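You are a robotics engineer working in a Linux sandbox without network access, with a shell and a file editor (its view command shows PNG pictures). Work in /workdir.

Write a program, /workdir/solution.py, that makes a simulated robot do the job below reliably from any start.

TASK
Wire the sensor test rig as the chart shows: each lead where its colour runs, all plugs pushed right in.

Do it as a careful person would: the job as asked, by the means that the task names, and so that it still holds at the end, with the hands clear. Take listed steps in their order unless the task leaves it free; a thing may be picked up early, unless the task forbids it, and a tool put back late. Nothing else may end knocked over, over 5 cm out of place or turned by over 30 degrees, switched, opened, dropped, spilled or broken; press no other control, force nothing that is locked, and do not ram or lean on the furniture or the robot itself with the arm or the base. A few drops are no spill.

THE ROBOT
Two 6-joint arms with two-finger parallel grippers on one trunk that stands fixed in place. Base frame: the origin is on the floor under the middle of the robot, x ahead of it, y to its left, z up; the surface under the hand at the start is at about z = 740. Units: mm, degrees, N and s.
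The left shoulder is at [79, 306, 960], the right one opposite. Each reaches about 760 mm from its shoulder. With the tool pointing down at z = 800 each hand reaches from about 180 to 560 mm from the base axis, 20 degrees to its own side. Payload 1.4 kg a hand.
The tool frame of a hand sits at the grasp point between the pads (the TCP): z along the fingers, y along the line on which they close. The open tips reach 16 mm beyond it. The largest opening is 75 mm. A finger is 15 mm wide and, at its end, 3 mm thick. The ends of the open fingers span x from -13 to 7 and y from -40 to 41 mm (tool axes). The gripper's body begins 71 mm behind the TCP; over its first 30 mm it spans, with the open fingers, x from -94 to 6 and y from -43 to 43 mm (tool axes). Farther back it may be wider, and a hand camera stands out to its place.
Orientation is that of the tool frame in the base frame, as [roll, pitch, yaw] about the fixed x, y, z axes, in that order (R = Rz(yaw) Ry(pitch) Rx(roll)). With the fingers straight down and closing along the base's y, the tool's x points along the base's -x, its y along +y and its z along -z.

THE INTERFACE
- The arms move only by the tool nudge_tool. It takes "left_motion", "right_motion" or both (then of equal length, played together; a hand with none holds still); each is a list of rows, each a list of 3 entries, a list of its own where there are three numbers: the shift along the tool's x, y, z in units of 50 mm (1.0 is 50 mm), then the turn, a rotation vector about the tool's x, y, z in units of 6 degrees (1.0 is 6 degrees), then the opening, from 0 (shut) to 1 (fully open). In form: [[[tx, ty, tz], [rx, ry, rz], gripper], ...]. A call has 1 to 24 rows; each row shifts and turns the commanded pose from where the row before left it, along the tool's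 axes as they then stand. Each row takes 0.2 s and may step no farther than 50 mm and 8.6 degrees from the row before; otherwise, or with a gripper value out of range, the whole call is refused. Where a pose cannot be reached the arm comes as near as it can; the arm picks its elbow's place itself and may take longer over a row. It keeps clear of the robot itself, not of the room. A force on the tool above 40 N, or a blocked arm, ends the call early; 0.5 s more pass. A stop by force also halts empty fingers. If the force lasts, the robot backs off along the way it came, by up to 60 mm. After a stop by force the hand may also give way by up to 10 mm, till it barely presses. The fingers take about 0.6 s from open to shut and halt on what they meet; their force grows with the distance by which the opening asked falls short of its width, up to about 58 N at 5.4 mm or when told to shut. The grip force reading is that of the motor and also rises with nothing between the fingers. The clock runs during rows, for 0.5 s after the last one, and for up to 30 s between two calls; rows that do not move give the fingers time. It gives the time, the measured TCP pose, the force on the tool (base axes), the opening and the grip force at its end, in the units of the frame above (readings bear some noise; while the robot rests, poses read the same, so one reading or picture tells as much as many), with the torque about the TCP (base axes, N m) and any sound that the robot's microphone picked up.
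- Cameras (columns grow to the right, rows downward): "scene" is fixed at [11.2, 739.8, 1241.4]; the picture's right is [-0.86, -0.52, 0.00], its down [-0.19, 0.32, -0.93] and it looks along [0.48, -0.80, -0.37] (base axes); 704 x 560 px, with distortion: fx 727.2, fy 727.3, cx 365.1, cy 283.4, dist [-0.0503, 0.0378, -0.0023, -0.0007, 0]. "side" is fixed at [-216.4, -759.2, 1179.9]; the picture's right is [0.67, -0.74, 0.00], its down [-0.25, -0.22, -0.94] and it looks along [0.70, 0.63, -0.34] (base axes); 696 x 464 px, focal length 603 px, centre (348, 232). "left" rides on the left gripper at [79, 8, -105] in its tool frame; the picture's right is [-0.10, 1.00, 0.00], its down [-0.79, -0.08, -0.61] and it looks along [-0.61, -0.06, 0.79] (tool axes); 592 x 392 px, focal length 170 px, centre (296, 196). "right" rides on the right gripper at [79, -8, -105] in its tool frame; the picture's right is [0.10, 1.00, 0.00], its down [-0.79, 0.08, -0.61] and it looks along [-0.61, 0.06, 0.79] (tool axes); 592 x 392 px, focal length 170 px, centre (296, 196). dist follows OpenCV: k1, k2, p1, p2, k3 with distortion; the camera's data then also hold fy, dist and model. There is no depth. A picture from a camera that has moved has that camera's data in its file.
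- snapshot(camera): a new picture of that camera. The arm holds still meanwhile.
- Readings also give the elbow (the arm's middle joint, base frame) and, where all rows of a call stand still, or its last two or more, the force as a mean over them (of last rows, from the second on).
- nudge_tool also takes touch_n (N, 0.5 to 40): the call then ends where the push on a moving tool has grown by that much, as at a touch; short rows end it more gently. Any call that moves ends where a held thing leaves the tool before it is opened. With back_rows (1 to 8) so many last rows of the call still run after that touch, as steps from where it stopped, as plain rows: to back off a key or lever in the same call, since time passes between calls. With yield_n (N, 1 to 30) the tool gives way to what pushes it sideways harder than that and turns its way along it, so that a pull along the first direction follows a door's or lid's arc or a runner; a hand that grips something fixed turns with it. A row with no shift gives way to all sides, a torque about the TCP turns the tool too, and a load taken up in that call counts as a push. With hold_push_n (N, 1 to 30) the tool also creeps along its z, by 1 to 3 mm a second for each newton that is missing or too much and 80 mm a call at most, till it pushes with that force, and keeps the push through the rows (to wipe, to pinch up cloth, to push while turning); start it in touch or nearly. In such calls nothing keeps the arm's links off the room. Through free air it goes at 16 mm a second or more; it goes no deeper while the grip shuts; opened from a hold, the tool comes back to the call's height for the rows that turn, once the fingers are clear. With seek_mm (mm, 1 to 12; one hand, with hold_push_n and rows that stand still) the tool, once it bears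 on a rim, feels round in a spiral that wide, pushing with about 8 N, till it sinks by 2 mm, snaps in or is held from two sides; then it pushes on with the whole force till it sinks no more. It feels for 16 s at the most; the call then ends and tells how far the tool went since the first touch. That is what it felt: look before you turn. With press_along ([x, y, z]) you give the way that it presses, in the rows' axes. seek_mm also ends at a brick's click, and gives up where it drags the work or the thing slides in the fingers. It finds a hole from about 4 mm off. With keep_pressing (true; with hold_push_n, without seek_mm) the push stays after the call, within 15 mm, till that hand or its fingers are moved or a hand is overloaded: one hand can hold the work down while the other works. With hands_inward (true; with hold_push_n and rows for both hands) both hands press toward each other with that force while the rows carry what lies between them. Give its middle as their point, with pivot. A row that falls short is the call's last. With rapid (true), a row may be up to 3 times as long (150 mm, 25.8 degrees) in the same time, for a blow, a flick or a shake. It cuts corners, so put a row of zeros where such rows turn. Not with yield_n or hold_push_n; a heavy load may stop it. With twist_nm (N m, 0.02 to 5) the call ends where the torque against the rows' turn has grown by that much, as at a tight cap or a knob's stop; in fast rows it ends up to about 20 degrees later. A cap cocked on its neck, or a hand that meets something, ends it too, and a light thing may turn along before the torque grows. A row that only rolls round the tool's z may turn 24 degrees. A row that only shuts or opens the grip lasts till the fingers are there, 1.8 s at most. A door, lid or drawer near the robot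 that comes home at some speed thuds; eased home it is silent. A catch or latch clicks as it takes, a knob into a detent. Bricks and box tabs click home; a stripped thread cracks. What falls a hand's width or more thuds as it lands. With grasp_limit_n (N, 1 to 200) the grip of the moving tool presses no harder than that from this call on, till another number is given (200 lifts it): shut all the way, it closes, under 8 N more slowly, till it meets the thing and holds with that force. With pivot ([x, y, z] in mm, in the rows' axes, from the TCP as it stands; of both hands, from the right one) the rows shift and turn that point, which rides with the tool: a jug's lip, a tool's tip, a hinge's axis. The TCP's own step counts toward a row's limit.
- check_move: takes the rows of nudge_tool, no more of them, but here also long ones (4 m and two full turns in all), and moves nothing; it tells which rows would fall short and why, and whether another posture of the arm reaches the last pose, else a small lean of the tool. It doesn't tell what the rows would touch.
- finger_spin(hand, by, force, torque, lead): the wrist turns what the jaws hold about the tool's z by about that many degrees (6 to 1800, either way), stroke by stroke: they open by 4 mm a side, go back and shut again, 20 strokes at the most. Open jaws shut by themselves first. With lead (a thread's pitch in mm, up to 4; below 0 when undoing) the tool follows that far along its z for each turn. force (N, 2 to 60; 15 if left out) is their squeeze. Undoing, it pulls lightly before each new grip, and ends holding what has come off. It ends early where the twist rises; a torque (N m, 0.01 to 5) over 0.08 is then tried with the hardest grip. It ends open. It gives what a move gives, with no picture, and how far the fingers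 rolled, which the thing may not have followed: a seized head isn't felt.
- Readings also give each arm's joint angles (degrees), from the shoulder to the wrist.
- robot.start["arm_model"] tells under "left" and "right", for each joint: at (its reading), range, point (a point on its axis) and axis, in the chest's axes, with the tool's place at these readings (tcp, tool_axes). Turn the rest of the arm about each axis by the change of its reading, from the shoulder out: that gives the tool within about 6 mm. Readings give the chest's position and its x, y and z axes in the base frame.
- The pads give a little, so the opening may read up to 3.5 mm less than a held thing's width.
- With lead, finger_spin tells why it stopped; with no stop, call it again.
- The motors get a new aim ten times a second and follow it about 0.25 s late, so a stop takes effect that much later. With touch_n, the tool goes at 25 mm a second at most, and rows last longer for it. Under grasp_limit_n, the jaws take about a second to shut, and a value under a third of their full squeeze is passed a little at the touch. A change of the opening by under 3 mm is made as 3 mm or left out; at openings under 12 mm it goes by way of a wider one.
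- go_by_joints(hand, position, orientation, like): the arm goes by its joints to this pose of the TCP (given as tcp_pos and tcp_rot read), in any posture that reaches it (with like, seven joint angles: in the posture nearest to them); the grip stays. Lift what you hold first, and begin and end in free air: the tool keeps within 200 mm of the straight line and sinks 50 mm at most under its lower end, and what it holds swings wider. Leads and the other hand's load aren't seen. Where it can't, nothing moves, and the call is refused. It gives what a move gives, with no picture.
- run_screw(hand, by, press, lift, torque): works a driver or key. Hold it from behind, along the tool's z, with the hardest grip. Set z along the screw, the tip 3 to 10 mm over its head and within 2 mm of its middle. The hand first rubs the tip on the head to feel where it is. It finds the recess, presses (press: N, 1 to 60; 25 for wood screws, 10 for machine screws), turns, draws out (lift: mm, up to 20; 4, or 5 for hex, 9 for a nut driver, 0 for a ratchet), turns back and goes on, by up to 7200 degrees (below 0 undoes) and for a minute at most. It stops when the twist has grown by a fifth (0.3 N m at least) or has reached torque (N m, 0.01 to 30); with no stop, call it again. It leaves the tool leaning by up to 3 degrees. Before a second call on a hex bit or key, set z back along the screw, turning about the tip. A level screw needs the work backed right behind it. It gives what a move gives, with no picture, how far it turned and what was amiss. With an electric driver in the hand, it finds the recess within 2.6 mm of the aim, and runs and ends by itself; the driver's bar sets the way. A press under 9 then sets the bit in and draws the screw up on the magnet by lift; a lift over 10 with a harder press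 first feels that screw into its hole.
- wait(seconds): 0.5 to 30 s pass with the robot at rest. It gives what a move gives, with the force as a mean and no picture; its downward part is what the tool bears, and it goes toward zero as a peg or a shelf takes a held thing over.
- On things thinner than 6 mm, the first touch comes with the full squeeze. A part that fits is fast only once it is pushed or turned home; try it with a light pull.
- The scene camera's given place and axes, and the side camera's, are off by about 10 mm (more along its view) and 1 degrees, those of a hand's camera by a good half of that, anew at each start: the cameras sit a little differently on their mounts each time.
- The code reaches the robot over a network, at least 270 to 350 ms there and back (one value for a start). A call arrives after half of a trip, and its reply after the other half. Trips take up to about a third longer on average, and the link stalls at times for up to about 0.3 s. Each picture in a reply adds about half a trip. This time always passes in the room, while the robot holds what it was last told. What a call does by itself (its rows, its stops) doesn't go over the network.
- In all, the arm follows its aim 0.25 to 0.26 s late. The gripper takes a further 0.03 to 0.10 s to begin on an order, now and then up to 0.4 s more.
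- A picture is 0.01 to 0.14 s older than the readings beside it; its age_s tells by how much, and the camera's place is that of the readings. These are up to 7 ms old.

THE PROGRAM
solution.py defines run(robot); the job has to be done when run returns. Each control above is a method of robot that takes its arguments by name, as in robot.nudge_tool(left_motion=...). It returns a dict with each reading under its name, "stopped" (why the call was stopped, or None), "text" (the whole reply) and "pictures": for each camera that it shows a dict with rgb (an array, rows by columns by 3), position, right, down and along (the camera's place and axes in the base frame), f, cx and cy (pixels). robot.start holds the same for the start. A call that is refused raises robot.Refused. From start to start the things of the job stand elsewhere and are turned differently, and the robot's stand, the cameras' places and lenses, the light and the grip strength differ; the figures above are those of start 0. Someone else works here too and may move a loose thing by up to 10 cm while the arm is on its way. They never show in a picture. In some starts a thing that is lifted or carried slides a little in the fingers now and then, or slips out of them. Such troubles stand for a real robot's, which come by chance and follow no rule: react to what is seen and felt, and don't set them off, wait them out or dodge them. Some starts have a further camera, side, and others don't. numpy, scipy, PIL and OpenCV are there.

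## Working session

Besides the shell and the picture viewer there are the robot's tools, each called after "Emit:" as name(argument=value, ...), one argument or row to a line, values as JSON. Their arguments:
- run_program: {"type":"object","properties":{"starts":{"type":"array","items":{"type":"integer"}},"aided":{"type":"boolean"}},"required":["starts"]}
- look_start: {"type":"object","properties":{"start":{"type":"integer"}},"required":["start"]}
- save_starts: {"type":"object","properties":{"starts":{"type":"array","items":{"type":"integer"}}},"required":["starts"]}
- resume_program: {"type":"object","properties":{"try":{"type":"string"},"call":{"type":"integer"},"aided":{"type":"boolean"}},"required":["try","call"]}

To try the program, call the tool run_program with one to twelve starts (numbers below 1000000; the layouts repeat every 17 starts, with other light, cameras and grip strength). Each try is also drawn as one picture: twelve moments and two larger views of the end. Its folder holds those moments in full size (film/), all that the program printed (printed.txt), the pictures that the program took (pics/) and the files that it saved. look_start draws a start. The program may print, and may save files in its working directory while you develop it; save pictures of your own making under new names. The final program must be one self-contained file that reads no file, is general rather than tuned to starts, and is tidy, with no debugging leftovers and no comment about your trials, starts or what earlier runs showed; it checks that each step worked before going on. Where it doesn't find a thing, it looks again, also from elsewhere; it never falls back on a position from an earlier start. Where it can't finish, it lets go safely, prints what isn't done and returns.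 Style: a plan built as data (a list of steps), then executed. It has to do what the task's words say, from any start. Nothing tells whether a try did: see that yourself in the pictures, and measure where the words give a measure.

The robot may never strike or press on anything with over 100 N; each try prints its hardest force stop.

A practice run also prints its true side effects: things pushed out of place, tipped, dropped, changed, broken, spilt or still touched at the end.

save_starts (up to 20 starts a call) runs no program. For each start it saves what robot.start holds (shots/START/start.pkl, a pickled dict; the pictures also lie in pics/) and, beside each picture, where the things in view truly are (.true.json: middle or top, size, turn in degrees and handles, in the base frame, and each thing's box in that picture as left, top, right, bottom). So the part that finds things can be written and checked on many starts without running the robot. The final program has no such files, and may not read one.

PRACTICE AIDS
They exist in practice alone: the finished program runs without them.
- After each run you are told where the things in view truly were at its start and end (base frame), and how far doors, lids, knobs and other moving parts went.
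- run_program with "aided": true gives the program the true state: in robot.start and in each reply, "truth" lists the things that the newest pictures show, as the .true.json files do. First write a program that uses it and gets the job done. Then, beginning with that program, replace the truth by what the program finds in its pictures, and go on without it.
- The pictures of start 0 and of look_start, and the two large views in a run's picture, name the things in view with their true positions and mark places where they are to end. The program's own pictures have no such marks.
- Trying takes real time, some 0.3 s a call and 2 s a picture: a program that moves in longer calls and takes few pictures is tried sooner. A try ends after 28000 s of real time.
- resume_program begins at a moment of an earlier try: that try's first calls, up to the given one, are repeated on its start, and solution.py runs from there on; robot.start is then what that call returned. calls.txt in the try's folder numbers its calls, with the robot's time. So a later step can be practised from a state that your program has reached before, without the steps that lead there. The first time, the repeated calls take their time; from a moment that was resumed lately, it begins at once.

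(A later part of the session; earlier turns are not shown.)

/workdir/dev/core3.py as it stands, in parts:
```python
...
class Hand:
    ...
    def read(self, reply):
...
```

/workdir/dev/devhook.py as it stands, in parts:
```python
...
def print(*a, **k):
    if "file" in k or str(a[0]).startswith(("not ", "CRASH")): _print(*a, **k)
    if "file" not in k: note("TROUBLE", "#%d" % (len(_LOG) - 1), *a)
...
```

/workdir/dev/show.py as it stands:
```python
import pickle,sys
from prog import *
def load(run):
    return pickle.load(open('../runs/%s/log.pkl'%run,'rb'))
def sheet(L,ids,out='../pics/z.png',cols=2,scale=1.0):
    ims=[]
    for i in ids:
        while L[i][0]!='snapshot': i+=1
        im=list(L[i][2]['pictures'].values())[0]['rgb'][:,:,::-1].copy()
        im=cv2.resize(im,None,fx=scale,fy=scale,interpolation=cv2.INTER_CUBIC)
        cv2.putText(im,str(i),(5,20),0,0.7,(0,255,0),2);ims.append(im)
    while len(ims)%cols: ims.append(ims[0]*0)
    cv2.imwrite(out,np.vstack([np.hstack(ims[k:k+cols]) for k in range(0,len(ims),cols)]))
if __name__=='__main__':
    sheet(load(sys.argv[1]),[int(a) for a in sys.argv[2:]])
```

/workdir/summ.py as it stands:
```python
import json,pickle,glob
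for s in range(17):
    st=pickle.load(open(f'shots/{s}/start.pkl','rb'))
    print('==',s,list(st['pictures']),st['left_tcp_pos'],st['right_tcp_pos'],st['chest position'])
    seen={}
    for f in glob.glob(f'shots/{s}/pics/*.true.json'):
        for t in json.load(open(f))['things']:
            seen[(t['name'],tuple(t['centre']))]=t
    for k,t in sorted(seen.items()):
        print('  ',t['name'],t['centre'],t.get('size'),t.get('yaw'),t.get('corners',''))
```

```bash
cd /workdir/dev; cut -c1-170 ../runs/018_start7/notes.txt | tail -60; ls ../runs/018_start7
```

```text
#230   go right 1 [-100.1 -231.7 45.8] err [-1.1 -0.1 -2.0] 1.0 F [-2.9 0.3 0.8] w 28.7 
#231 look right  0.88 127 [0.6 0.1 0.5] [-0.1 -0.1 0.0] 
     plugs yellow [('0.82', '[-82.0 -249.5]', -2), ('0.75', '[-79.8 -228.0]', 7)]
#232   go right 1 [-96.8 -231.7 29.6] err [-0.1 -1.6 -1.2] 0.6 F [0.0 -0.3 2.6] w 28.7 
#233   go right 1 [-96.5 -230.9 27.1] err [0.1 -0.8 8.3] 0.4 F [-4.2 -0.4 13.4] w 28.4 
#234   go right 1 [-95.6 -231.2 26.5] err [1.0 -1.1 9.7] 0.6 F [-8.1 2.0 24.7] w 28.4 
#235   go right 1 [-96.4 -230.9 23.6] err [0.2 -0.8 6.8] 0.4 F [-9.5 4.0 35.6] w 28.1 
   #236 nudge_tool {} stopped: stopped in row 2 (right hand): the force on the tool passed its limit at 46 N (the readings are from after the stop); the commanded pose is
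TROUBLE #236 trying again: the right hand didn't get there: stopped in row 2 (right hand): the force on the tool passed its limit at 46 N (the readings are from after the
#238   go right 1 [-96.1 -231.5 69.8] err [-0.9 0.3 -5.2] 0.4 F [-0.1 0.2 -2.8] w 28.7 
#239   go right 1 [-119.9 -227.1 87.3] err [3.3 1.2 2.3] 0.9 F [5.0 0.0 -0.1] w 28.7 
#240 look right  0.93 149 [-0.3 0.1 0.0] [0.1 -0.0 0.1] 
     plugs yellow [('0.81', '[-77.8 -250.0]', -4), ('0.71', '[-79.2 -229.0]', 8)]
#240 FIND yellow [('[-79.2 -229.0]', 8), ('[-77.8 -250.0]', -4)] true [('[-82.4 -227.3 9.0]', 97.0, 78), ('[-77.7 -250.3 6.0]', 86.0, 90)]
#240 CHOOSE right tilt 21 True cpu 0.4
#241   go right 1 [-105.7 -233.0 44.9] err [-5.7 -1.1 -2.9] 1.0 F [-2.7 2.9 1.3] w 28.7 
#242 look right  0.89 129 [0.4 0.3 -0.1] [-0.1 0.1 -0.1] 
     plugs yellow [('0.76', '[-78.0 -250.2]', -1), ('0.72', '[-79.5 -228.5]', 6)]
#243   go right 1 [-95.7 -230.5 31.5] err [0.7 -0.2 0.7] 0.5 F [1.6 -2.2 0.6] w 28.7 
#244   go right 1 [-94.9 -231.0 26.8] err [1.5 -0.7 8.0] 0.5 F [-5.7 0.9 11.7] w 28.4 
#245   go right 1 [-94.3 -231.3 25.7] err [2.1 -1.0 8.9] 0.6 F [-7.5 1.6 23.7] w 28.4 
#246   go right 1 [-95.4 -230.5 22.6] err [1.0 -0.2 5.8] 0.2 F [-10.9 4.9 33.1] w 28.1 
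   #247 nudge_tool {} stopped: stopped in row 2 (right hand): the force on the tool passed its limit at 42 N (the readings are from after the stop); the commanded pose is
TROUBLE #247 trying again: the right hand didn't get there: stopped in row 2 (right hand): the force on the tool passed its limit at 42 N (the readings are from after the
#249   go right 1 [-95.2 -230.5 71.0] err [-1.9 0.7 -4.0] 0.5 F [3.4 -2.1 -2.8] w 28.7 
!!! connect the hands keep running into things
TROUBLE #249 connect failed: the hands keep running into things
!!! connect the hands keep running into things
TROUBLE #249 connect failed: the hands keep running into things
!!! connect the hands keep running into things
TROUBLE #249 connect failed: the hands keep running into things
!!! connect the hands keep running into things
TROUBLE #249 connect failed: the hands keep running into things
!!! connect the hands keep running into things
TROUBLE #249 connect failed: the hands keep running into things
#250   go right 3 [-30.1 142.2 135.6] err [-1.3 -2.5 0.6] 0.7 F [-6.2 -4.8 -1.5] w 28.7 
#251 look right  0.81 128 [-1.8 0.7 -0.8] [-0.1 -0.0 0.2] 
#251 SEATED black ('supply', '0V') 0.5
#252   go right 3 [-26.9 -146.6 134.1] err [2.0 -1.2 -0.9] 1.0 F [-4.9 -0.9 -1.4] w 28.7 
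#253 look right  0.86 132 [1.7 -2.1 0.8] [0.1 -0.1 -0.5] 
#253 SEATED black ('cradle', '0V') 0.5
!!! connect the hands keep running into things
TROUBLE #253 connect failed: the hands keep running into things
!!! connect the hands keep running into things
TROUBLE #253 connect failed: the hands keep running into things
!!! connect the hands keep running into things
TROUBLE #253 connect failed: the hands keep running into things
!!! connect the hands keep running into things
TROUBLE #253 connect failed: the hands keep running into things
!!! connect the hands keep running into things
TROUBLE #253 connect failed: the hands keep running into things
!!! connect the hands keep running into things
TROUBLE #253 connect failed: the hands keep running into things
#254   go right 1 [-40.8 -149.9 161.6] err [4.4 -1.2 1.6] 1.3 F [4.4 0.7 0.3] w 28.7 
TROUBLE #255 not done: the yellow plug isn't in cradle +3V
TROUBLE #255 not done: the yellow plug isn't in meter OUT
TROUBLE #255 not done: the blue plug isn't in cradle WAKE
TROUBLE #255 not done: the blue plug isn't in supply WAKE
TROUBLE #255 not done: the red plug isn't in supply +3V
TROUBLE #255 not done: the red plug isn't in meter IN
calls.txt
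film
film.png
log.pkl
notes.txt
pics
printed.txt
solution.py
```

```bash
cd /workdir/dev; python3 summ.py 018 2 3 5 11 14 2>&1 | grep '==' | cut -c1-400; cat trk.py; for s in 2 11; do echo S$s; python3 trk.py 018_start$s | cut -c1-160 | tail -14; done
```

```text
== 2 L2 | L31 DROP | L37 f8 | L31 DROP | L31 f2r-12 NO f11r-12 | R31 DROP | R37 f9 | R31 DROP | R37 f5 NO f13 NO p22 RETAKEN | R31 DROP | R31 f10 | R31 DROP | L21cord | L21cord | L21cord | L21cord | L21cord lost#321 | L31 f10 | L31 f8 | L-0cord lost#379 | L21cord | L-0cord | L21cord | L21cord | L21cord  gaps 6.5 2.5 1 0.5 1 1 0.5 0.5
== 3 L3 | L31 f9 | L31 DROP | L31 f12r-6 | R31 DROP | R31 f10 | R31 DROP | R37 f11 NO p22 p25 RETAKEN | R31 DROP | R21 f8 | R37 DROP | R37 f12r35 | L31 DROP | L31 f8 | L21cord | L21cord | L21cord LAY | L31 f7 NO | L31 f11 NO p22 p25 RETAKEN  gaps 8.5 inf 0 0.5 1.5 1 13 1 13.5 0.5 13 0.5 0.5 0.5 inf 0.5 0.5
== 5 L5 | L21 f9 | L21 DROP | R21 f10 | R21 DROP | R26 f9 | R21 DROP | R26 f11 | R26 DROP | L-21relay lost#185 LAY | R21 DROP | R21 f12r6 NO | R26 DROP | L21 f10 | L21 f1 p22 p25 NO RETAKEN p22 p25 NO RETAKEN  gaps inf 1 1 1.5 inf 0.5 0.5 inf -0.5 1 inf inf 1.5 inf inf inf 0.5 -0 inf -0.5 1 inf inf 1
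== 11 L11 | L31 DROP | L21cord LAY | L31 f11 | L31 DROP | L31 f4r-12 NO f12r-12 | R31 DROP | R31 f11 | R21cord LAY | R31 DROP lost#193 | L21cord | L31 | R21 LAY | R21 DROP | R21 lost#277 LAY | R21 | R21 DROP | R21 lost#344 lost#349 lost#354 LAY | L21 | L21 lost#377 | L10relay | L10relay | L10relay | L10relay | L31 f12 | L31 f11 | R21 lost#534 lost#539 lost#544 LAY | L10relay | L10relay | L10relay 
== 14 L14 | L31 DROP | L31 f10 | R37 DROP | R37 f12 | R31 DROP | R37 f11 | R31 DROP | R37 f11 NO RETAKEN | R31 DROP | R31 f9 | R31 DROP | L-0relay lost#240 LAY | R31 f12 | L31 f11 | L31 f12r-6  gaps 8 -1 0.5 0.5 0.5 1 0.5 -0 1
import sys
from show import *
np.set_printoptions(suppress=True,precision=1,linewidth=200)
L=load(sys.argv[1]);last={}
for i,(n,kw,r) in enumerate(L):
    if n not in('snapshot','start'): continue
    for t in r.get('truth') or []:
        for k,b in enumerate(list(BOXES)+['board']):
            if t['name'].endswith(b):
                v=np.r_[t['centre'],t['yaw']]
                if b not in last or np.abs(v-last[b]).max()>2.5:
                    e=''
                    if 'x' in kw and k<3: x=kw['x'];e=np.r_[apply(frame(x[:3],turn(Z,x[3])),(x[4+3*k],BOXES[b]['y']+x[5+3*k],0))[:2],x[3]+x[6+3*k]]
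                    print(i,r.get('clock'),b,v,'est',e);last[b]=v
S2
0 0.0 cradle [ 460. -155.  800.  -90.] est 
0 0.0 meter [460. -10. 793. -90.] est 
0 0.0 board [365. -10. 768. -90.] est 
0 0.0 supply [460. 135. 793. -90.] est 
267 None supply [454. 134. 793. -89.] est [443.7 124.1  -0.4]
289 None supply [451. 130. 793. -84.] est [440.5 119.3   4.4]
305 None supply [447. 124. 793. -79.] est [436.8 113.4   9.6]
321 None supply [444. 118. 793. -73.] est [437.  113.1   9.5]
S11
0 0.0 cradle [ 459. -192.  800.  -91.] est 
0 0.0 meter [460. -47. 793. -91.] est 
0 0.0 board [365. -46. 768. -91.] est 
0 0.0 supply [462.  98. 793. -91.] est 
162 None cradle [ 400. -161.  820. -112.] est [ 524.5 -296.   -23.6]
164 None cradle [ 364. -142.  802. -130.] est [ 525.  -295.3  -23.5]
189 None cradle [ 364. -141.  799. -132.] est [ 444.7 -322.4  -36.6]
193 None cradle [ 376. -155.  811. -128.] est [ 443.9 -322.7  -36.9]
197 None cradle [ 363. -145.  800. -127.] est [ 444.  -322.6  -37. ]
209 None cradle [ 350. -155.  800. -114.] est [ 332.2 -159.4  -25.3]
285 None cradle [ 354. -155.  805. -114.] est [446.9 -65.5   2.5]
287 None cradle [ 350. -152.  800. -114.] est [446.8 -65.7   2.1]
```

```bash
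cd /workdir/dev; cat devtest.py; cat plugs.py
```

```text
# ---- practice only: drop the plug at chosen moments
_T = dict(picks=0, mode=None, rng=None)
MODES = {1: "mid", 3: "lift", 5: "mid", 7: "above", 9: "mid", 11: "front"}
def _drop(arms, hand):
    _T["mode"] = None
    z = [[0, 0, 0], [0, 0, 0]]
    r = arms.robot.nudge_tool(**{hand.name + "_motion": [z + [0.35]] * 4 + [z + [0.0]] * 4})
    hand.read(r)
    note(_n(arms), "DROPPED at", _f(arms.rig.pose(hand)[:3, 3]))
    hand.aim, hand.heading, hand.jolted = hand.aim, hand.heading, False
    raise Trouble("test drop")
_pick = Handling.pick
def _pick2(self, hand, *a):
    if _T["rng"] is None: _T["rng"] = np.random.default_rng(int(abs(self.robot.start["left_tcp_pos"][0]) * 10))
    _T["mode"] = None
    _pick(self, hand, *a)
    if by_cord(hand): return
    _T["picks"] += 1
    _T["mode"] = MODES.get(_T["picks"] - _T.setdefault("odd", int(_T["rng"].integers(2))))
    if _T["mode"] == "lift": _drop(self, hand)
Handling.pick = _pick2
_go1 = Arms.go
def _go2(self, hand, *goals, **k):
    if hand.held is not None and _T["mode"] == "mid":
        way = [self.rig.pose(hand)] + list(goals)
        cum = np.cumsum([0] + [apart(a, b) for a, b in zip(way, way[1:])]); s = _T["rng"].uniform(0.1, 0.95) * cum[-1]
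        i = np.searchsorted(cum, s) - 1; t = (s - cum[i]) / (cum[i + 1] - cum[i]); m = difference(way[i + 1], way[i])
        _go1(self, hand, *way[1:i + 1], frame(way[i][:3, 3] + t * m[:3], rot(t * m[3:]) @ way[i][:3, :3]), **k)
        _drop(self, hand)
    _go1(self, hand, *goals, **k)
    if hand.held is not None and _T["mode"] == "above": _drop(self, hand)
Arms.go = _go2
_ap = Seat.approach
def _ap2(s, depth):
    _ap(s, depth)
    if _T["mode"] == "front": _drop(s.arms, s.hand)
Seat.approach = _ap2


def prism(start, end, radius):
    angles = np.arange(8) * np.pi / 4
    return np.array([(x, radius * np.cos(a), radius * np.sin(a)) for x in (start, end) for a in angles])


PLUG = [block((-13.6, -6.4, -6.3), (13.6, 6.4, 6.3)), prism(-24, -14, 4.0), prism(-30, -24, 2.2)]


def likeness(picture, colour):
    """How much each pixel looks like a lead of that colour, from 0 to 1."""
    r, g, b = np.moveaxis(picture.rgb + 3, 2, 0)
    if colour == "red":
        value = np.minimum(r - g, r - 2 * g + b) / r / 0.76
    elif colour == "blue":
        value = (b - r) / b / 0.72
    elif colour == "yellow":
        value = np.minimum(((g - b) / g - 0.15) / 0.65, (g / r - 0.55) / 0.15)
    else:
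        bright = np.log(cv2.GaussianBlur(picture.rgb.max(2), (0, 0), 0.5) + 8)
        disc = cv2.getStructuringElement(cv2.MORPH_ELLIPSE, (25, 25))
        ground = cv2.morphologyEx(cv2.GaussianBlur(bright, (0, 0), 1.0), cv2.MORPH_CLOSE, disc)
        value = np.minimum((ground - bright) / np.maximum(ground - np.log(48), 0.35), 2 * (np.log(135) - bright))
    return np.clip(value, 0, 1)


class Outline:
    """Lays the outline of a plug over the part of a picture round a given place."""
    ZOOM = 4

    def __init__(self, picture, like, place):
        self.picture = picture
        half = int(np.clip(42 * picture.f / max((place - picture.pose[:3, 3]) @ picture.pose[:3, 2], 60), 12, 70))
        self.corner = picture.project(place) - half
        steps = np.arange(2 * half * self.ZOOM) / self.ZOOM
        uv = self.corner + np.stack(np.meshgrid(steps, steps), -1)
        self.clear = picture.shows(uv)
        self.like = picture.sample(uv, like)
        sharp = self.like - cv2.GaussianBlur(self.like, (0, 0), 1.3 * self.ZOOM)
        self.votes = ((0.5 * (self.like - 0.55) + 4 * sharp) * self.clear).astype(np.float32)
        self.ends = np.cumsum([len(part) for part in PLUG])[:-1]

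    def mask(self, pose):
        mask = np.zeros(self.votes.shape, np.uint8)
        corners = (self.picture.project(apply(pose, np.concatenate(PLUG))) - self.corner) * self.ZOOM * 16
        for part in np.split(corners.round().astype(np.int32), self.ends):
            cv2.fillConvexPoly(mask, cv2.convexHull(part), 1, shift=4)
        return mask

    def score(self, pose):
        mask = self.mask(pose)
        return cv2.mean(self.votes, mask)[0] * cv2.countNonZero(mask) / self.ZOOM ** 2

    def climb(self, pose, moves, steps, cost=0.0):
        """Pattern search over moves, given in the plug's own axes as rows of mm and degrees."""
        moves = np.array(moves, float)
        value = lambda v: self.score(pose @ nudge(v @ moves)) - cost * v @ v
        v = np.zeros(len(moves))
        best = value(v)
        for step in steps:
            for _ in range(8):
                before = best
                for change in np.r_[np.eye(len(v)), -np.eye(len(v))] * step:
                    tried = value(v + change)
                    if tried > best:
                        best, v = tried, v + change
                if best == before:
                    break
        return best, pose @ nudge(v @ moves)

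    def quality(self, pose):
        """Likeness inside the outline less that round it; 0 where too little of it shows."""
        mask = self.mask(pose)
        depth = (cv2.distanceTransform(mask, cv2.DIST_L2, 3) - cv2.distanceTransform(1 - mask, cv2.DIST_L2, 3)) / self.ZOOM
        core, rim = (depth > 1) & self.clear, (depth < -1) & (depth > -3) & self.clear
        if core.sum() <= 0.4 * (depth > 1).sum() or not rim.any():
            return 0.0
        return np.percentile(self.like[core], 15) - np.median(self.like[rim])


ON_BOARD = [(1, 0, 0, 0, 0, 0), (0, 1, 0, 0, 0, 0), (0, 0, 0, 0, 0, 4)]


def floor_at(place):
    near, far, half = BOARD
    return 0.0 if near < place[0] < far and abs(place[1]) < half else TABLE_Z


def has_cord(picture, like, pose):
    """Whether a cord is seen to leave a plug's rear; a shadow, or a plug read the wrong way round, has none."""
    lines = [[(-reach, aside, 0) for reach in range(8, 37, 4)] for aside in (0, -7, 7)]
    for angle in range(-42, 43, 4):
        uv = picture.project(apply(pose @ frame((-22, 0, -2), turn(Z, angle)), lines))
        middle, *sides = picture.sample(uv, like)
        shows = picture.shows(uv[0])
        if shows.sum() >= 4 and np.median((middle - np.minimum(*sides))[shows]) > 0.47:
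            return True
    return False


def lying_plugs(picture, colour):
    """Quality and pose of each plug of one colour that a picture shows lying flat, the clearest first."""
    like, eye = likeness(picture, colour), picture.pose[:3, 3]
    grid = np.moveaxis(np.mgrid[-330:130:2.0, -520:520:2.0, 6.5:7], 0, -1)[:, :, 0]
    uv, ray = picture.project(grid), grid - eye
    seen = (picture.shows(uv) & (ray @ picture.pose[:3, 2] > 50) & (unit(ray)[..., 2] < -0.36)
            & (np.linalg.norm(ray, axis=-1) < 360))
    thick = cv2.GaussianBlur(picture.sample(uv, like) * seen, (0, 0), 2.5)
    peaks = (thick == cv2.dilate(thick, np.ones((11, 11)))) & (thick > 0.55)
    found = []
    for place in grid[peaks][np.argsort(-thick[peaks])][:14]:
        place = place + (place - eye) * floor_at(place) / (place - eye)[2]
        outline = Outline(picture, like, place)
        rough = [outline.climb(frame(place, turn(Z, yaw)), ON_BOARD[:2], (3,)) for yaw in range(0, 360, 30)]
        rough.sort(key=lambda fit: -fit[0])
        pose = max((outline.climb(pose, ON_BOARD, (2, 1, 0.5, 0.25)) for _, pose in rough[:3]), key=first)[1]
        found.append((outline.quality(pose) * (1 if has_cord(picture, like, pose) else 0.55), pose))
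    found = sorted((fit for fit in found if fit[0] > 0.33), key=lambda fit: -fit[0])
    return [fit for k, fit in enumerate(found) if all(apart(fit[1], other) > 14 for _, other in found[:k])]


def nose_line(picture, plug):
    """How far (mm) a held plug's upper front edge lies off its expected line of sight, or None."""
    points = apply(plug, [(13.6, y, 6.3) for y in (-3, -1.5, 0, 1.5, 3)])
    ray = points[2] - picture.pose[:3, 3]
    across = unit(np.cross(ray, plug[:3, 1]))
    step = np.tile(np.subtract(COLOURS["board"], COLOURS["black"]), (5, 1))
    found, pixels, normals = picture.find_edges(points, plug[:3, 1], across, step, 7)
    offsets = ((pixels - picture.project(points)) * normals).sum(1)[found]
    if len(offsets) < 4 or np.ptp(offsets) > 1.2:
        return None
    return np.median(offsets) * (ray @ picture.pose[:3, 2]) / picture.f
```

```bash
cd /workdir/dev; for d in ../runs/017_* ../runs/018_*; do echo $d; grep -B1 'CHOOSE.*cord' $d/notes.txt | grep FIND | sed 's/ true.*//' | cut -c1-70 | head -4; done; cat devhook.py | head -120
```

```text
../runs/017_start2
#27 FIND black [('[-58.0 218.8]', 15), ('[13.2 295.2]', 1)]
#152 FIND yellow [('[-80.5 -92.0]', 8)]
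#323 FIND red [('[-66.2 38.1]', -18)]
../runs/017_start3
#288 FIND red [('[-76.8 100.1]', -30)]
#458 FIND red [('[-100.4 99.6]', -58)]
../runs/017_start4
../runs/017_start5
#323 FIND red [('[-85.8 99.5]', -6)]
#335 FIND red [('[-75.6 100.1]', -24)]
#351 FIND red [('[-76.4 100.2]', -24)]
#367 FIND red [('[-75.1 99.5]', -24)]
../runs/017_start7
#122 FIND yellow [('[-71.0 -165.2]', 3), ('[13.2 -295.8]', 0)]
#161 FIND yellow [('[-69.2 -91.2]', 27)]
#261 FIND yellow [('[-66.7 -95.4]', -46)]
#308 FIND yellow [('[-61.2 74.0]', -2)]
../runs/017_start8
#105 FIND yellow [('[-77.0 -162.2]', 3), ('[16.0 -294.5]', 0)]
../runs/018_start11
#28 FIND black [('[-60.3 225.5]', 22), ('[14.8 295.2]', 0)]
#149 FIND yellow [('[-89.2 -102.0]', -3)]
#193 FIND yellow [('[-63.9 3.5]', -60)]
../runs/018_start14
../runs/018_start2
#235 FIND blue [('[-91.4 170.5]', 46)]
#251 FIND blue [('[-88.6 160.9]', 51)]
#267 FIND blue [('[-91.7 148.1]', 44)]
#291 FIND blue [('[-94.0 137.1]', 48)]
../runs/018_start3
#275 FIND red [('[-74.0 102.0]', -44)]
#283 FIND red [('[-77.1 100.0]', -30)]
#302 FIND red [('[-85.8 103.0]', 0)]
../runs/018_start5
../runs/018_start7
#115 FIND yellow [('[-71.5 -165.2]', 3), ('[14.0 -295.8]', 0)]
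#188 FIND yellow [('[-76.0 -119.0]', 8)]


def _wrap(cls, name, after):
    f = getattr(cls, name)
    def g(self, *a, **k):
        before = (self.rig.pose(a[0]), _time.process_time()) if a and isinstance(a[0], Hand) else (None, _time.process_time())
        try:
            r = f(self, *a, **k)
        except Trouble as e:
            if name in ("connect", "survey"): note("!!!", name, e)
            raise
        try: after(self, r, before, *a, **k)
        except Exception: note("hook", _tb.format_exc()[-300:])
        return r
    setattr(cls, name, g)

def _n(self): return "#%d" % getattr(self, "arms", self).robot.calls
def _f(v): return "[" + " ".join("%.1f" % x for x in np.ravel(v)) + "]"
def _truth(self):
    T = self.robot.all_truth or []
    fix = [np.array(t["centre"][:2]) - apply(frame(self.rig.x[:3], turn(Z, self.rig.x[3])) @ self.rig.box(b), (0, 0, 0))[:2] for t in T for b in BOXES if t["name"].endswith(b)]
    if fix: self._fix = np.mean(fix, 0)
    if not hasattr(self, "_fix"): return []
    M = inverse(frame(np.r_[self.rig.x[:2] + self._fix, 751.], turn(Z, self.rig.x[3])))
    return [(t["name"], apply(M, t["centre"]), t.get("yaw"), t.get("tilt")) for t in T]

def _learn(self, p, before, hand, data):
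    T = self.rig.pose(hand); d = difference(T, before[0]); extra = ""
    _LOG[-1][1].update(pose=T, mount=hand.mount, width=hand.width, x=self.rig.x.copy(), held=None if hand.held is None else hand.held.copy(), seated={k: (s.colour, s.roll) for k, s in self.seated.items()}, hand=hand.name)
    if hand.held is not None:
        P = T @ hand.held
        nl = nose_line(p, P); extra = "nose %s" % (None if nl is None else round(float(nl), 2))
        plugs = [t for t in _truth(self) if "plug" in t[0]]
        if plugs:
            t = min(plugs, key=lambda t: np.linalg.norm(t[1] - P[:3, 3]))
        if plugs and np.linalg.norm(t[1] - P[:3, 3]) < 28:
            e = P[:3, :3].T @ (t[1] - apply(P, 2.3 * X)); tl = (t[3] or 90) - 90 - np.degrees(np.arcsin(P[2, 0])) * 1
            extra += " true-held %s yaw %s tilt %s %s" % (_f(e), t[2], t[3], "SLID" if (np.abs(e) > (6.5, 3, 3)).any() or abs(tl) > 4 else "")
    note(_n(self), "look", hand.name, "" if p.located else "lost", "%.2f %.0f" % (p.fit["share"], p.fit["score"]), _f(d[:3]), _f(np.degrees(d[3:])), extra)
_wrap(Arms, "learn", _learn)

def _go(self, r, before, hand, *goals, **k):
    T = self.rig.pose(hand); d = difference(T, goals[-1])
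    note(_n(self), "  go", hand.name, len(goals), _f(T[:3, 3]), "err", _f(d[:3]), "%.1f" % np.degrees(np.linalg.norm(d[3:])), "F", _f(hand.force), "w", hand.width, "BIG" if np.linalg.norm(d[:3]) > 25 else "")
_wrap(Arms, "go", _go)
_st = lambda s: (_f(s.tip()), _f(np.degrees(difference(s.rig.pose(s.hand), s.pose(0))[3:])), "F", _f(s.hand.force), "w", s.hand.width)
_wrap(Seat, "approach", lambda s, r, b, depth: note(_n(s), "  approach", depth, _f(s.offset), *_st(s)))
_wrap(Seat, "feel", lambda s, r, b: note(_n(s), "FEEL", s.socket, *_st(s), "elbow %.0f roll %d" % (s.hand.q[2], s.roll)))
_wrap(Seat, "press", lambda s, r, b, course: max(c[0] for c in course) > 12 and note(_n(s), "  press", "%g" % max(c[0] for c in course), *_st(s), s.arms.heard[-20:]))
_wrap(Seat, "push_home", lambda s, r, b, pushes: note(_n(s), "HOME" if s.home else "NOSNAP", s.socket, "clock", _LOG[-1][2].get("clock")))
_wrap(Handling, "find", lambda self, r, b, colour: note(_n(self), "FIND", colour, [(_f(T[:2, 3]), round(yaw_of(T))) for T in self.lying[colour]], "true", [(_f(t[1]), t[2], t[3]) for t in _truth(self) if t[0] == colour + " test plug" and not 27 < t[1][2] < 36]))
_wrap(Handling, "choose", lambda self, r, b, plug, socket: note(_n(self), "CHOOSE", r[0].name, "tilt %.0f" % np.degrees(np.arcsin(r[1][0, 2])), r[2] or ("cord" if r[1][0, 3] < -30 else False), "cpu %.1f" % (_time.process_time() - b[1])))
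_wrap(Handling, "pick", lambda self, r, b, hand, *a: note(_n(self), "picked", _f(inverse(hand.held)[:3, 3])))
_wrap(Handling, "free_spot", lambda self, r, b, *a: note(_n(self), "SPOT", None if r is None else (_f(r[:3, 3]), round(yaw_of(r))), "cpu %.1f" % (_time.process_time() - b[1])))
_wrap(Seat, "standing_out", lambda s, r, b, p: note(_n(s), "SEATED", s.colour, s.socket, round(r, 1)))
_wrap(Job, "survey", lambda self, r, b: note(_n(self), "SURVEY", _f(self.rig.x[:4]), {c: len(v) for c, v in self.lying.items()}))
_wrap(Job, "connect", lambda *a: None)
_print = print
def print(*a, **k):
    if "file" in k or str(a[0]).startswith(("not ", "CRASH")): _print(*a, **k)
    if "file" not in k: note("TROUBLE", "#%d" % (len(_LOG) - 1), *a)
_sh = Estimate.shifts
def _shifts(self, picture):
    note("#%d" % (len(_LOG) - 1), "SEEK"); return _sh(self, picture)
Estimate.shifts = _shifts
_lp = lying_plugs
def lying_plugs(p, c):
    r = _lp(p, c)
    if r: note("     plugs", c, [("%.2f" % q, _f(T[:2, 3]), round(yaw_of(T))) for q, T in r])
    return r

_wrap(Seat, "push_again", lambda s, r, b: note(_n(s), "RETAKEN", s.home, "tilt %.0f" % np.degrees(np.arcsin(s.hold[0, 2]))))
```

```bash
cd /workdir/dev; cat > zz.py <<'E'
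import glob,re,numpy as np
r=[]
for d in glob.glob('../runs/01[468]_*'):
    N=[l for l in open(d+'/notes.txt').read().split('\n')]
    for i,l in enumerate(N):
        if ' picked ' in l:
            j=i-1;seq=[]
            while j>0 and 'plugs' not in N[j]:
                if ' go ' in N[j]:
                    m=re.findall(r'\[([^\]]*)\]',N[j]);p=np.array(m[0].split(),float);e=np.array(m[1].split(),float);w=float(N[j].split(' w ')[1].split()[0])
                    if w>20: seq.append((p[2]-e[2],e[2]))
                j-=1
            seq=seq[::-1]
            if not seq: continue
            low=min(s[0] for s in seq)
            f=[s for s in seq if s[0]<low+3.5]
            r.append((f[0][1],len(f),f[-1][1]))
r=np.array(r);print(len(r));print(np.percentile(r,[0,1,5,50,95,99,100],axis=0).round(1))
E
python3 zz.py; grep -n "force\|\.fit\b\|nose_line" core3.py job.py plugs.py | cut -c1-140
```

```text
244
[[-2.7  1.  -2. ]
 [-2.4  1.  -1.6]
 [-1.5  1.  -1. ]
 [ 0.4  2.   0.1]
 [ 3.2  4.   1.1]
 [ 4.4  4.   1.5]
 [ 7.1  4.   2. ]]
core3.py:285:        self.width, self.force = reply[name + "_gripper_width"], np.array(reply[name + "_contact_force"])
core3.py:461:        best = self.fit(hand, picture, self.x, (5, 3, 2, 2))
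core3.py:463:            fits = [self.fit(hand, picture, self.x, (22, 16, 11, 8, 5, 3, 2)[k:]) for k in (0, 2)]
core3.py:464:            fits += [self.fit(hand, picture, x, (8, 6, 4, 3, 2)) for x in self.guesses(hand, picture)]
core3.py:465:            best = self.fit(hand, picture, max([best] + fits, key=lambda f: f["score"])["x"], (3, 2, 2))
core3.py:467:            moved = max((other.fit(hand, picture, other.x, (8, 6, 4, 3, 2, 2)) for other in self.shifts(picture)),
core3.py:471:        picture.fit = best
job.py:443:        """Runs through rows of force and place, with each joint's aim leading by what it gives."""
job.py:445:        return self.arms.send_joints(self.hand, [self.joints(*place) + self.lag + force * bend
job.py:446:                                                 for force, *place in course], 45)
job.py:467:        self.press([(2, 3)] + spiral + [(force, 7) for force in (4, 6, 9, 9)])
job.py:479:            stopped = self.press([(force, depth) for force in np.arange(9, peak - 1, 4)] + held
job.py:480:                                 + [(force, depth) for force in (*np.arange(peak - 5, 0, -5), 0)])
plugs.py:123:def nose_line(picture, plug):
```

```bash
cd /workdir/dev; sed -n 1,260p core3.py
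```

```text
import contextlib
import copy
import itertools

import cv2
import numpy as np
from scipy.spatial.transform import Rotation

X, Y, Z = np.eye(3)
SIDE = {"left": 1, "right": -1}
COLOURS = dict(red=(190, 50, 45), blue=(50, 90, 190), black=(45, 45, 45), yellow=(225, 180, 35),
               supply=(125, 125, 125), meter=(190, 100, 35), cradle=(170, 160, 120), lcd=(120, 130, 100),
               board=(165, 165, 165), wood=(200, 155, 90), shade=(100, 100, 100), light=(150, 150, 150))
BOXES = {
    "supply": dict(y=145, half=65, sockets={"WAKE": (40, "blue"), "0V": (0, "black"), "+3V": (-40, "red")},
                   lcd=(-5.7, -59, 62.4)),
    "meter": dict(y=0, half=50, sockets={"IN": (20, "red"), "OUT": (-20, "black")}, lcd=(-5.7, -45, 64.0)),
    "cradle": dict(y=-145, half=65, sockets={"+3V": (40, "red"), "0V": (0, "black"), "WAKE": (-40, "blue")},
                   lcd=(-5.8, -59, 62.8)),
}
FACE_X, BOX_TOP, SOCKET_Z, RING_R = -50.0, 85.0, 31.5, 9.3
BOARD = (-259.4, 68.3, 398.3)
TABLE_Z, PIN_TIP, HOME = -11.0, 29.0, 15.0
TILT, TILTS = 31, (31, 26, 37, 21)


def first(entry):
    return entry[0]


def rot(vector):
    return cv2.Rodrigues(np.asarray(vector, float))[0]


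def rotvec(matrix):
    axis = np.array([matrix[2, 1] - matrix[1, 2], matrix[0, 2] - matrix[2, 0], matrix[1, 0] - matrix[0, 1]]) / 2
    sine, cosine = np.linalg.norm(axis), (np.trace(matrix) - 1) / 2
    if cosine < -0.9:
        return Rotation.from_matrix(matrix).as_rotvec()
    return axis * np.arctan2(sine, cosine) / max(sine, 1e-12)


def turn(axis, degrees):
    return rot(axis * np.radians(degrees))


def unit(v):
    return v / (np.linalg.norm(v, axis=-1, keepdims=True) + 1e-12)


def frame(origin, axes=np.eye(3)):
    T = np.eye(4)
    T[:3, :3], T[:3, 3] = axes, origin
    return T


def nudge(v):
    return frame(v[:3], rot(np.radians(v[3:6])))


def apply(T, points):
    return np.asarray(points, float) @ T[:3, :3].T + T[:3, 3]


def inverse(T):
    return frame(-T[:3, :3].T @ T[:3, 3], T[:3, :3].T)


def difference(A, B):
    """Shift (mm) and turn (rad) that lead from pose B to pose A."""
    return np.r_[A[:3, 3] - B[:3, 3], rotvec(A[:3, :3] @ B[:3, :3].T)]


def apart(A, B):
    return np.linalg.norm(A[:3, 3] - B[:3, 3])


def yaw_of(T):
    return np.degrees(np.arctan2(-T[0, 1], T[1, 1]))


class Chain:
    USED = [0, 1, 3, 4, 5, 6]

    def __init__(self, start, name):
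        model, chest = start["arm_model"][name], np.array(start["chest position"])
        self.at = np.array(model["at"])[self.USED]
        self.low, self.high = np.array(model["range"])[self.USED].T
        self.points = np.array(model["point"])[self.USED] + chest
        self.axes = unit(np.array(model["axis"])[self.USED])
        self.tool = frame(model["tcp"] + chest, Rotation.from_matrix(np.array(model["tool_axes"]).T).as_matrix())

    def forward(self, q):
        R, t, points, axes = np.eye(3), np.zeros(3), [], []
        for point, axis, angle in zip(self.points, self.axes, q - self.at):
            points.append(R @ point + t)
            axes.append(R @ axis)
            R = R @ turn(axis, angle)
            t = points[-1] - R @ point
        return frame(t, R) @ self.tool, np.array(points), np.array(axes)

    def solve(self, goal, q):
        size = np.inf
        for k in range(60):
            T, points, axes = self.forward(q)
            miss = difference(goal, T) * [1, 1, 1, 200, 200, 200]
            before, size = size, np.linalg.norm(miss)
            if size < 0.01 or (k > 10 and size > 0.99 * before):
                break
            J = np.c_[np.cross(axes, T[:3, 3] - points), 200 * axes].T
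            step = np.degrees(np.linalg.solve(J.T @ J + 25 * np.eye(6), J.T @ miss))
            q = np.clip(q + step * min(1, 15 / np.abs(step).max()), self.low, self.high)
        return q, size

    def levers(self, q):
        T, points, axes = self.forward(q)
        hand = 0.8 * points[5] + 0.2 * T[:3, 3]
        masses = [(1.5, points[1:3].mean(0)), (1.0, points[2:4].mean(0)), (0.8, points[3:5].mean(0)), (0.9, hand)]
        return np.array([sum(-0.0098 * m * axes[j] @ np.cross(c - points[j], Z) for m, c in masses[j - 1:])
                         for j in (1, 2, 3)])


class Edges:
    """Sample points on known edges: place, direction, outward side, colour step, weight, facing, owner."""

    def __init__(self):
        self.rows = []

    def add(self, point, along, out, inside, outside, weight=1.0, facing=(0, 0, 0), owner=0):
        step = np.subtract(COLOURS[outside], COLOURS[inside])
        self.rows.append(np.r_[point, unit(np.array(along, float)), out, step, weight, facing, owner])

    def line(self, a, b, count, *rest, **more):
        for t in (np.arange(count) + 0.5) / count:
            self.add(np.add(a, t * np.subtract(b, a)), np.subtract(b, a), *rest, **more)

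    def done(self):
        rows = np.array(self.rows)
        self.points, self.along, self.out, self.step = np.split(rows[:, :12], 4, axis=1)
        self.weight, self.facing, self.owner = rows[:, 12], rows[:, 13:16], rows[:, 16].astype(int)
        return self


def rig_edges():
    e = Edges()
    for k, (name, box) in enumerate(BOXES.items()):
        half, front = box["half"], dict(facing=-X, owner=k)
        for y, colour in box["sockets"].values():
            for a in np.arange(20) * np.pi / 10:
                out = np.cos(a) * Y + np.sin(a) * Z
                e.add([FACE_X, y, SOCKET_Z] + RING_R * out, np.cross(X, out), out, colour, name, 1.0, **front)
        left, right, low = box["lcd"]
        e.line((FACE_X, left - 2, low), (FACE_X, right + 3, low), 6, -Z, "lcd", name, 0.4, **front)
        e.line((FACE_X, left, 66), (FACE_X, left, 78), 3, Y, "lcd", name, 0.4, **front)
        e.line((FACE_X + 1.7, half - 6, 0), (FACE_X + 1.7, 6 - half, 0), 14, -Z, name, "board", 0.5, **front)
        e.line((FACE_X, half - 6, 81.7), (FACE_X, 6 - half, 81.7), 10, Z, "shade", "light", 0.15, **front)
        for s in (1, -1):
            e.line((-44, s * half, 2), (44, s * half, 2), 9, -Z, "shade", "light", 0.2, s * Y, k)
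    near, far, half = BOARD
    rim = ("board", "wood", 0.6, Z, len(BOXES))
    for s in (1, -1):
        e.line((near + 5, s * half, 0), (far - 4, s * half, 0), 30, s * Y, *rim)
        e.line((far, s * 235, 0), (far, s * (half - 4), 0), 16, X, *rim)
    e.line((near, 5 - half, 0), (near, half - 5, 0), 40, -X, *rim)
    return e.done()


def finger_edges(width):
    e = Edges()
    for s in (1, -1):
        outer = [(7.2, 2.8, 12.8), (7.2, 7.2, -12), (7.2, 7.8, -14), (7.2, 18.3, -39)]
        inner = [(-8.3, 0, 10.8), (-17.2, 0, 0), (-29.1, 0, -20), (-42, 0, -38)]
        tip = [(7.2, 0.8, 14), (7.2, 1.8, 14)]
        for corners, spans, out in ((outer, [(0, 8), (2, 14)], s * Y), (inner, [(0, 5), (1, 6), (2, 6)], -s * Y),
                                    (tip, [(0, 2)], Z)):
            corners = (np.array(corners) + width / 2 * Y) * [1, s, 1]
            for k, count in spans:
                e.line(corners[k], corners[k + 1], count, out, "black", "shade")
    return e.done()


def finger_hulls(width):
    finger = np.array([(7.2, 0, 14), (7.2, 2.6, 14), (-6, 0, 14), (7.2, 7.4, -13), (7.2, 0, -13), (-25, 0, -13)])
    root = np.r_[finger[3:], [(7.2, 29, -62), (7.2, 0, -62), (-65, 0, -62), (-65, 29, -62)]]
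    hulls = [(part + width / 2 * Y) * [1, s, 1] for part in (finger, root) for s in (1, -1)]
    return hulls + [block((-94, -48, -130), (7, 48, -58))]


def block(low, high):
    return np.array([(x, y, z) for x in (low[0], high[0]) for y in (low[1], high[1]) for z in (low[2], high[2])], float)


class Picture:
    def __init__(self, data, pose):
        self.rgb = data["rgb"].astype(np.float32)
        self.f, self.centre = data["f"], np.array([data["cx"], data["cy"]]) - 0.5
        self.pose = pose
        self.blocked = np.zeros(self.rgb.shape[:2], np.uint8)

    def project(self, points, pose=None):
        pose = self.pose if pose is None else pose
        local = (points - pose[:3, 3]) @ pose[:3, :3]
        return self.f * local[..., :2] / np.maximum(local[..., 2:], 5.0) + self.centre

    def sample(self, uv, image=None):
        image = self.rgb if image is None else image
        flat = uv.reshape(-1, uv.shape[-2], 2).astype(np.float32)
        values = cv2.remap(image, flat[..., 0], flat[..., 1], cv2.INTER_LINEAR, borderMode=cv2.BORDER_REPLICATE)
        return values.reshape(uv.shape[:-1] + image.shape[2:])

    def cover(self, hulls, margin, pose=None, mask=None):
        mask = self.blocked if mask is None else mask
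        for hull in hulls:
            outline = cv2.convexHull(np.clip(self.project(hull, pose), -4000, 4000).round().astype(np.int32))
            cv2.fillConvexPoly(mask, outline, 1)
            if margin:
                cv2.polylines(mask, [outline], True, 1, 2 * margin)

    def shows(self, uv):
        height, width = self.blocked.shape
        inside = (uv > 4).all(-1) & (uv[..., 0] < width - 5) & (uv[..., 1] < height - 5)
        at = np.where(inside[..., None], uv, 0).round().astype(int)
        return inside & (self.blocked[at[..., 1], at[..., 0]] == 0)

    def find_edges(self, points, along, out, step, reach, pose=None):
        """Seeks each edge across its run; gives found or not, the pixel and the normal."""
        uv = self.project(points, pose)
        run = self.project(points + along, pose) - uv
        normal = unit(run[:, ::-1] * [1, -1])
        normal *= np.sign(((self.project(points + out, pose) - uv) * normal).sum(1))[:, None]
        s = np.arange(-reach - 1.5, reach + 1.6, 0.5)
        profile = (self.sample(uv[:, None] + s[:, None] * normal[:, None]) * unit(step)[:, None]).sum(-1)
        rise, s = profile[:, 4:] - profile[:, :-4], s[2:-2]
        k = (rise * np.exp(-0.5 * (s / reach) ** 2)).argmax(1).clip(1, len(s) - 2)
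        a, b, c = (rise[np.arange(len(k)), k + d] for d in (-1, 0, 1))
        offset = s[k] + 0.5 * np.clip(0.5 * (a - c) / np.minimum(a - 2 * b + c, -1e-6), -1, 1)
        found = (b > np.maximum(6, 0.12 * np.linalg.norm(step, axis=1))) & (b >= a) & (b >= c)
        return found, uv + offset[:, None] * normal, normal

    def whiten(self):
        grid = np.array([(x, y, 0.0) for x in np.linspace(-230, 40, 12) for y in np.linspace(-370, 370, 40)
                         if x < -80 or abs(y) > 235])
        uv = self.project(grid)
        colours = self.sample(uv[self.shows(uv)][None])[0]
        grey = colours[np.ptp(np.log(colours + 5), axis=1) <= np.percentile(np.ptp(np.log(colours + 5), axis=1), 70)]
        self.rgb *= (COLOURS["board"] / np.median(grey, 0)).astype(np.float32)


def slopes(function, x, steps):
    base = function(x)
    return base, np.array([(function(x + step * e) - base) / step for step, e in zip(steps, np.eye(len(x)))]).T


class Hand:
    PLAY = np.array([0.17, 0.07, 0.04, 0.05, 0.06, 0.04])
    SLACK = np.array([0.7, 1.1, 0.9, 0.8, 0.75, 0.65])
    STIFFNESS = np.array([80, 80, 80, 10, 10, 10])
    EASY = np.array([0.0, 30, 100, 20, 90, 0])

    def __init__(self, name, start):
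```

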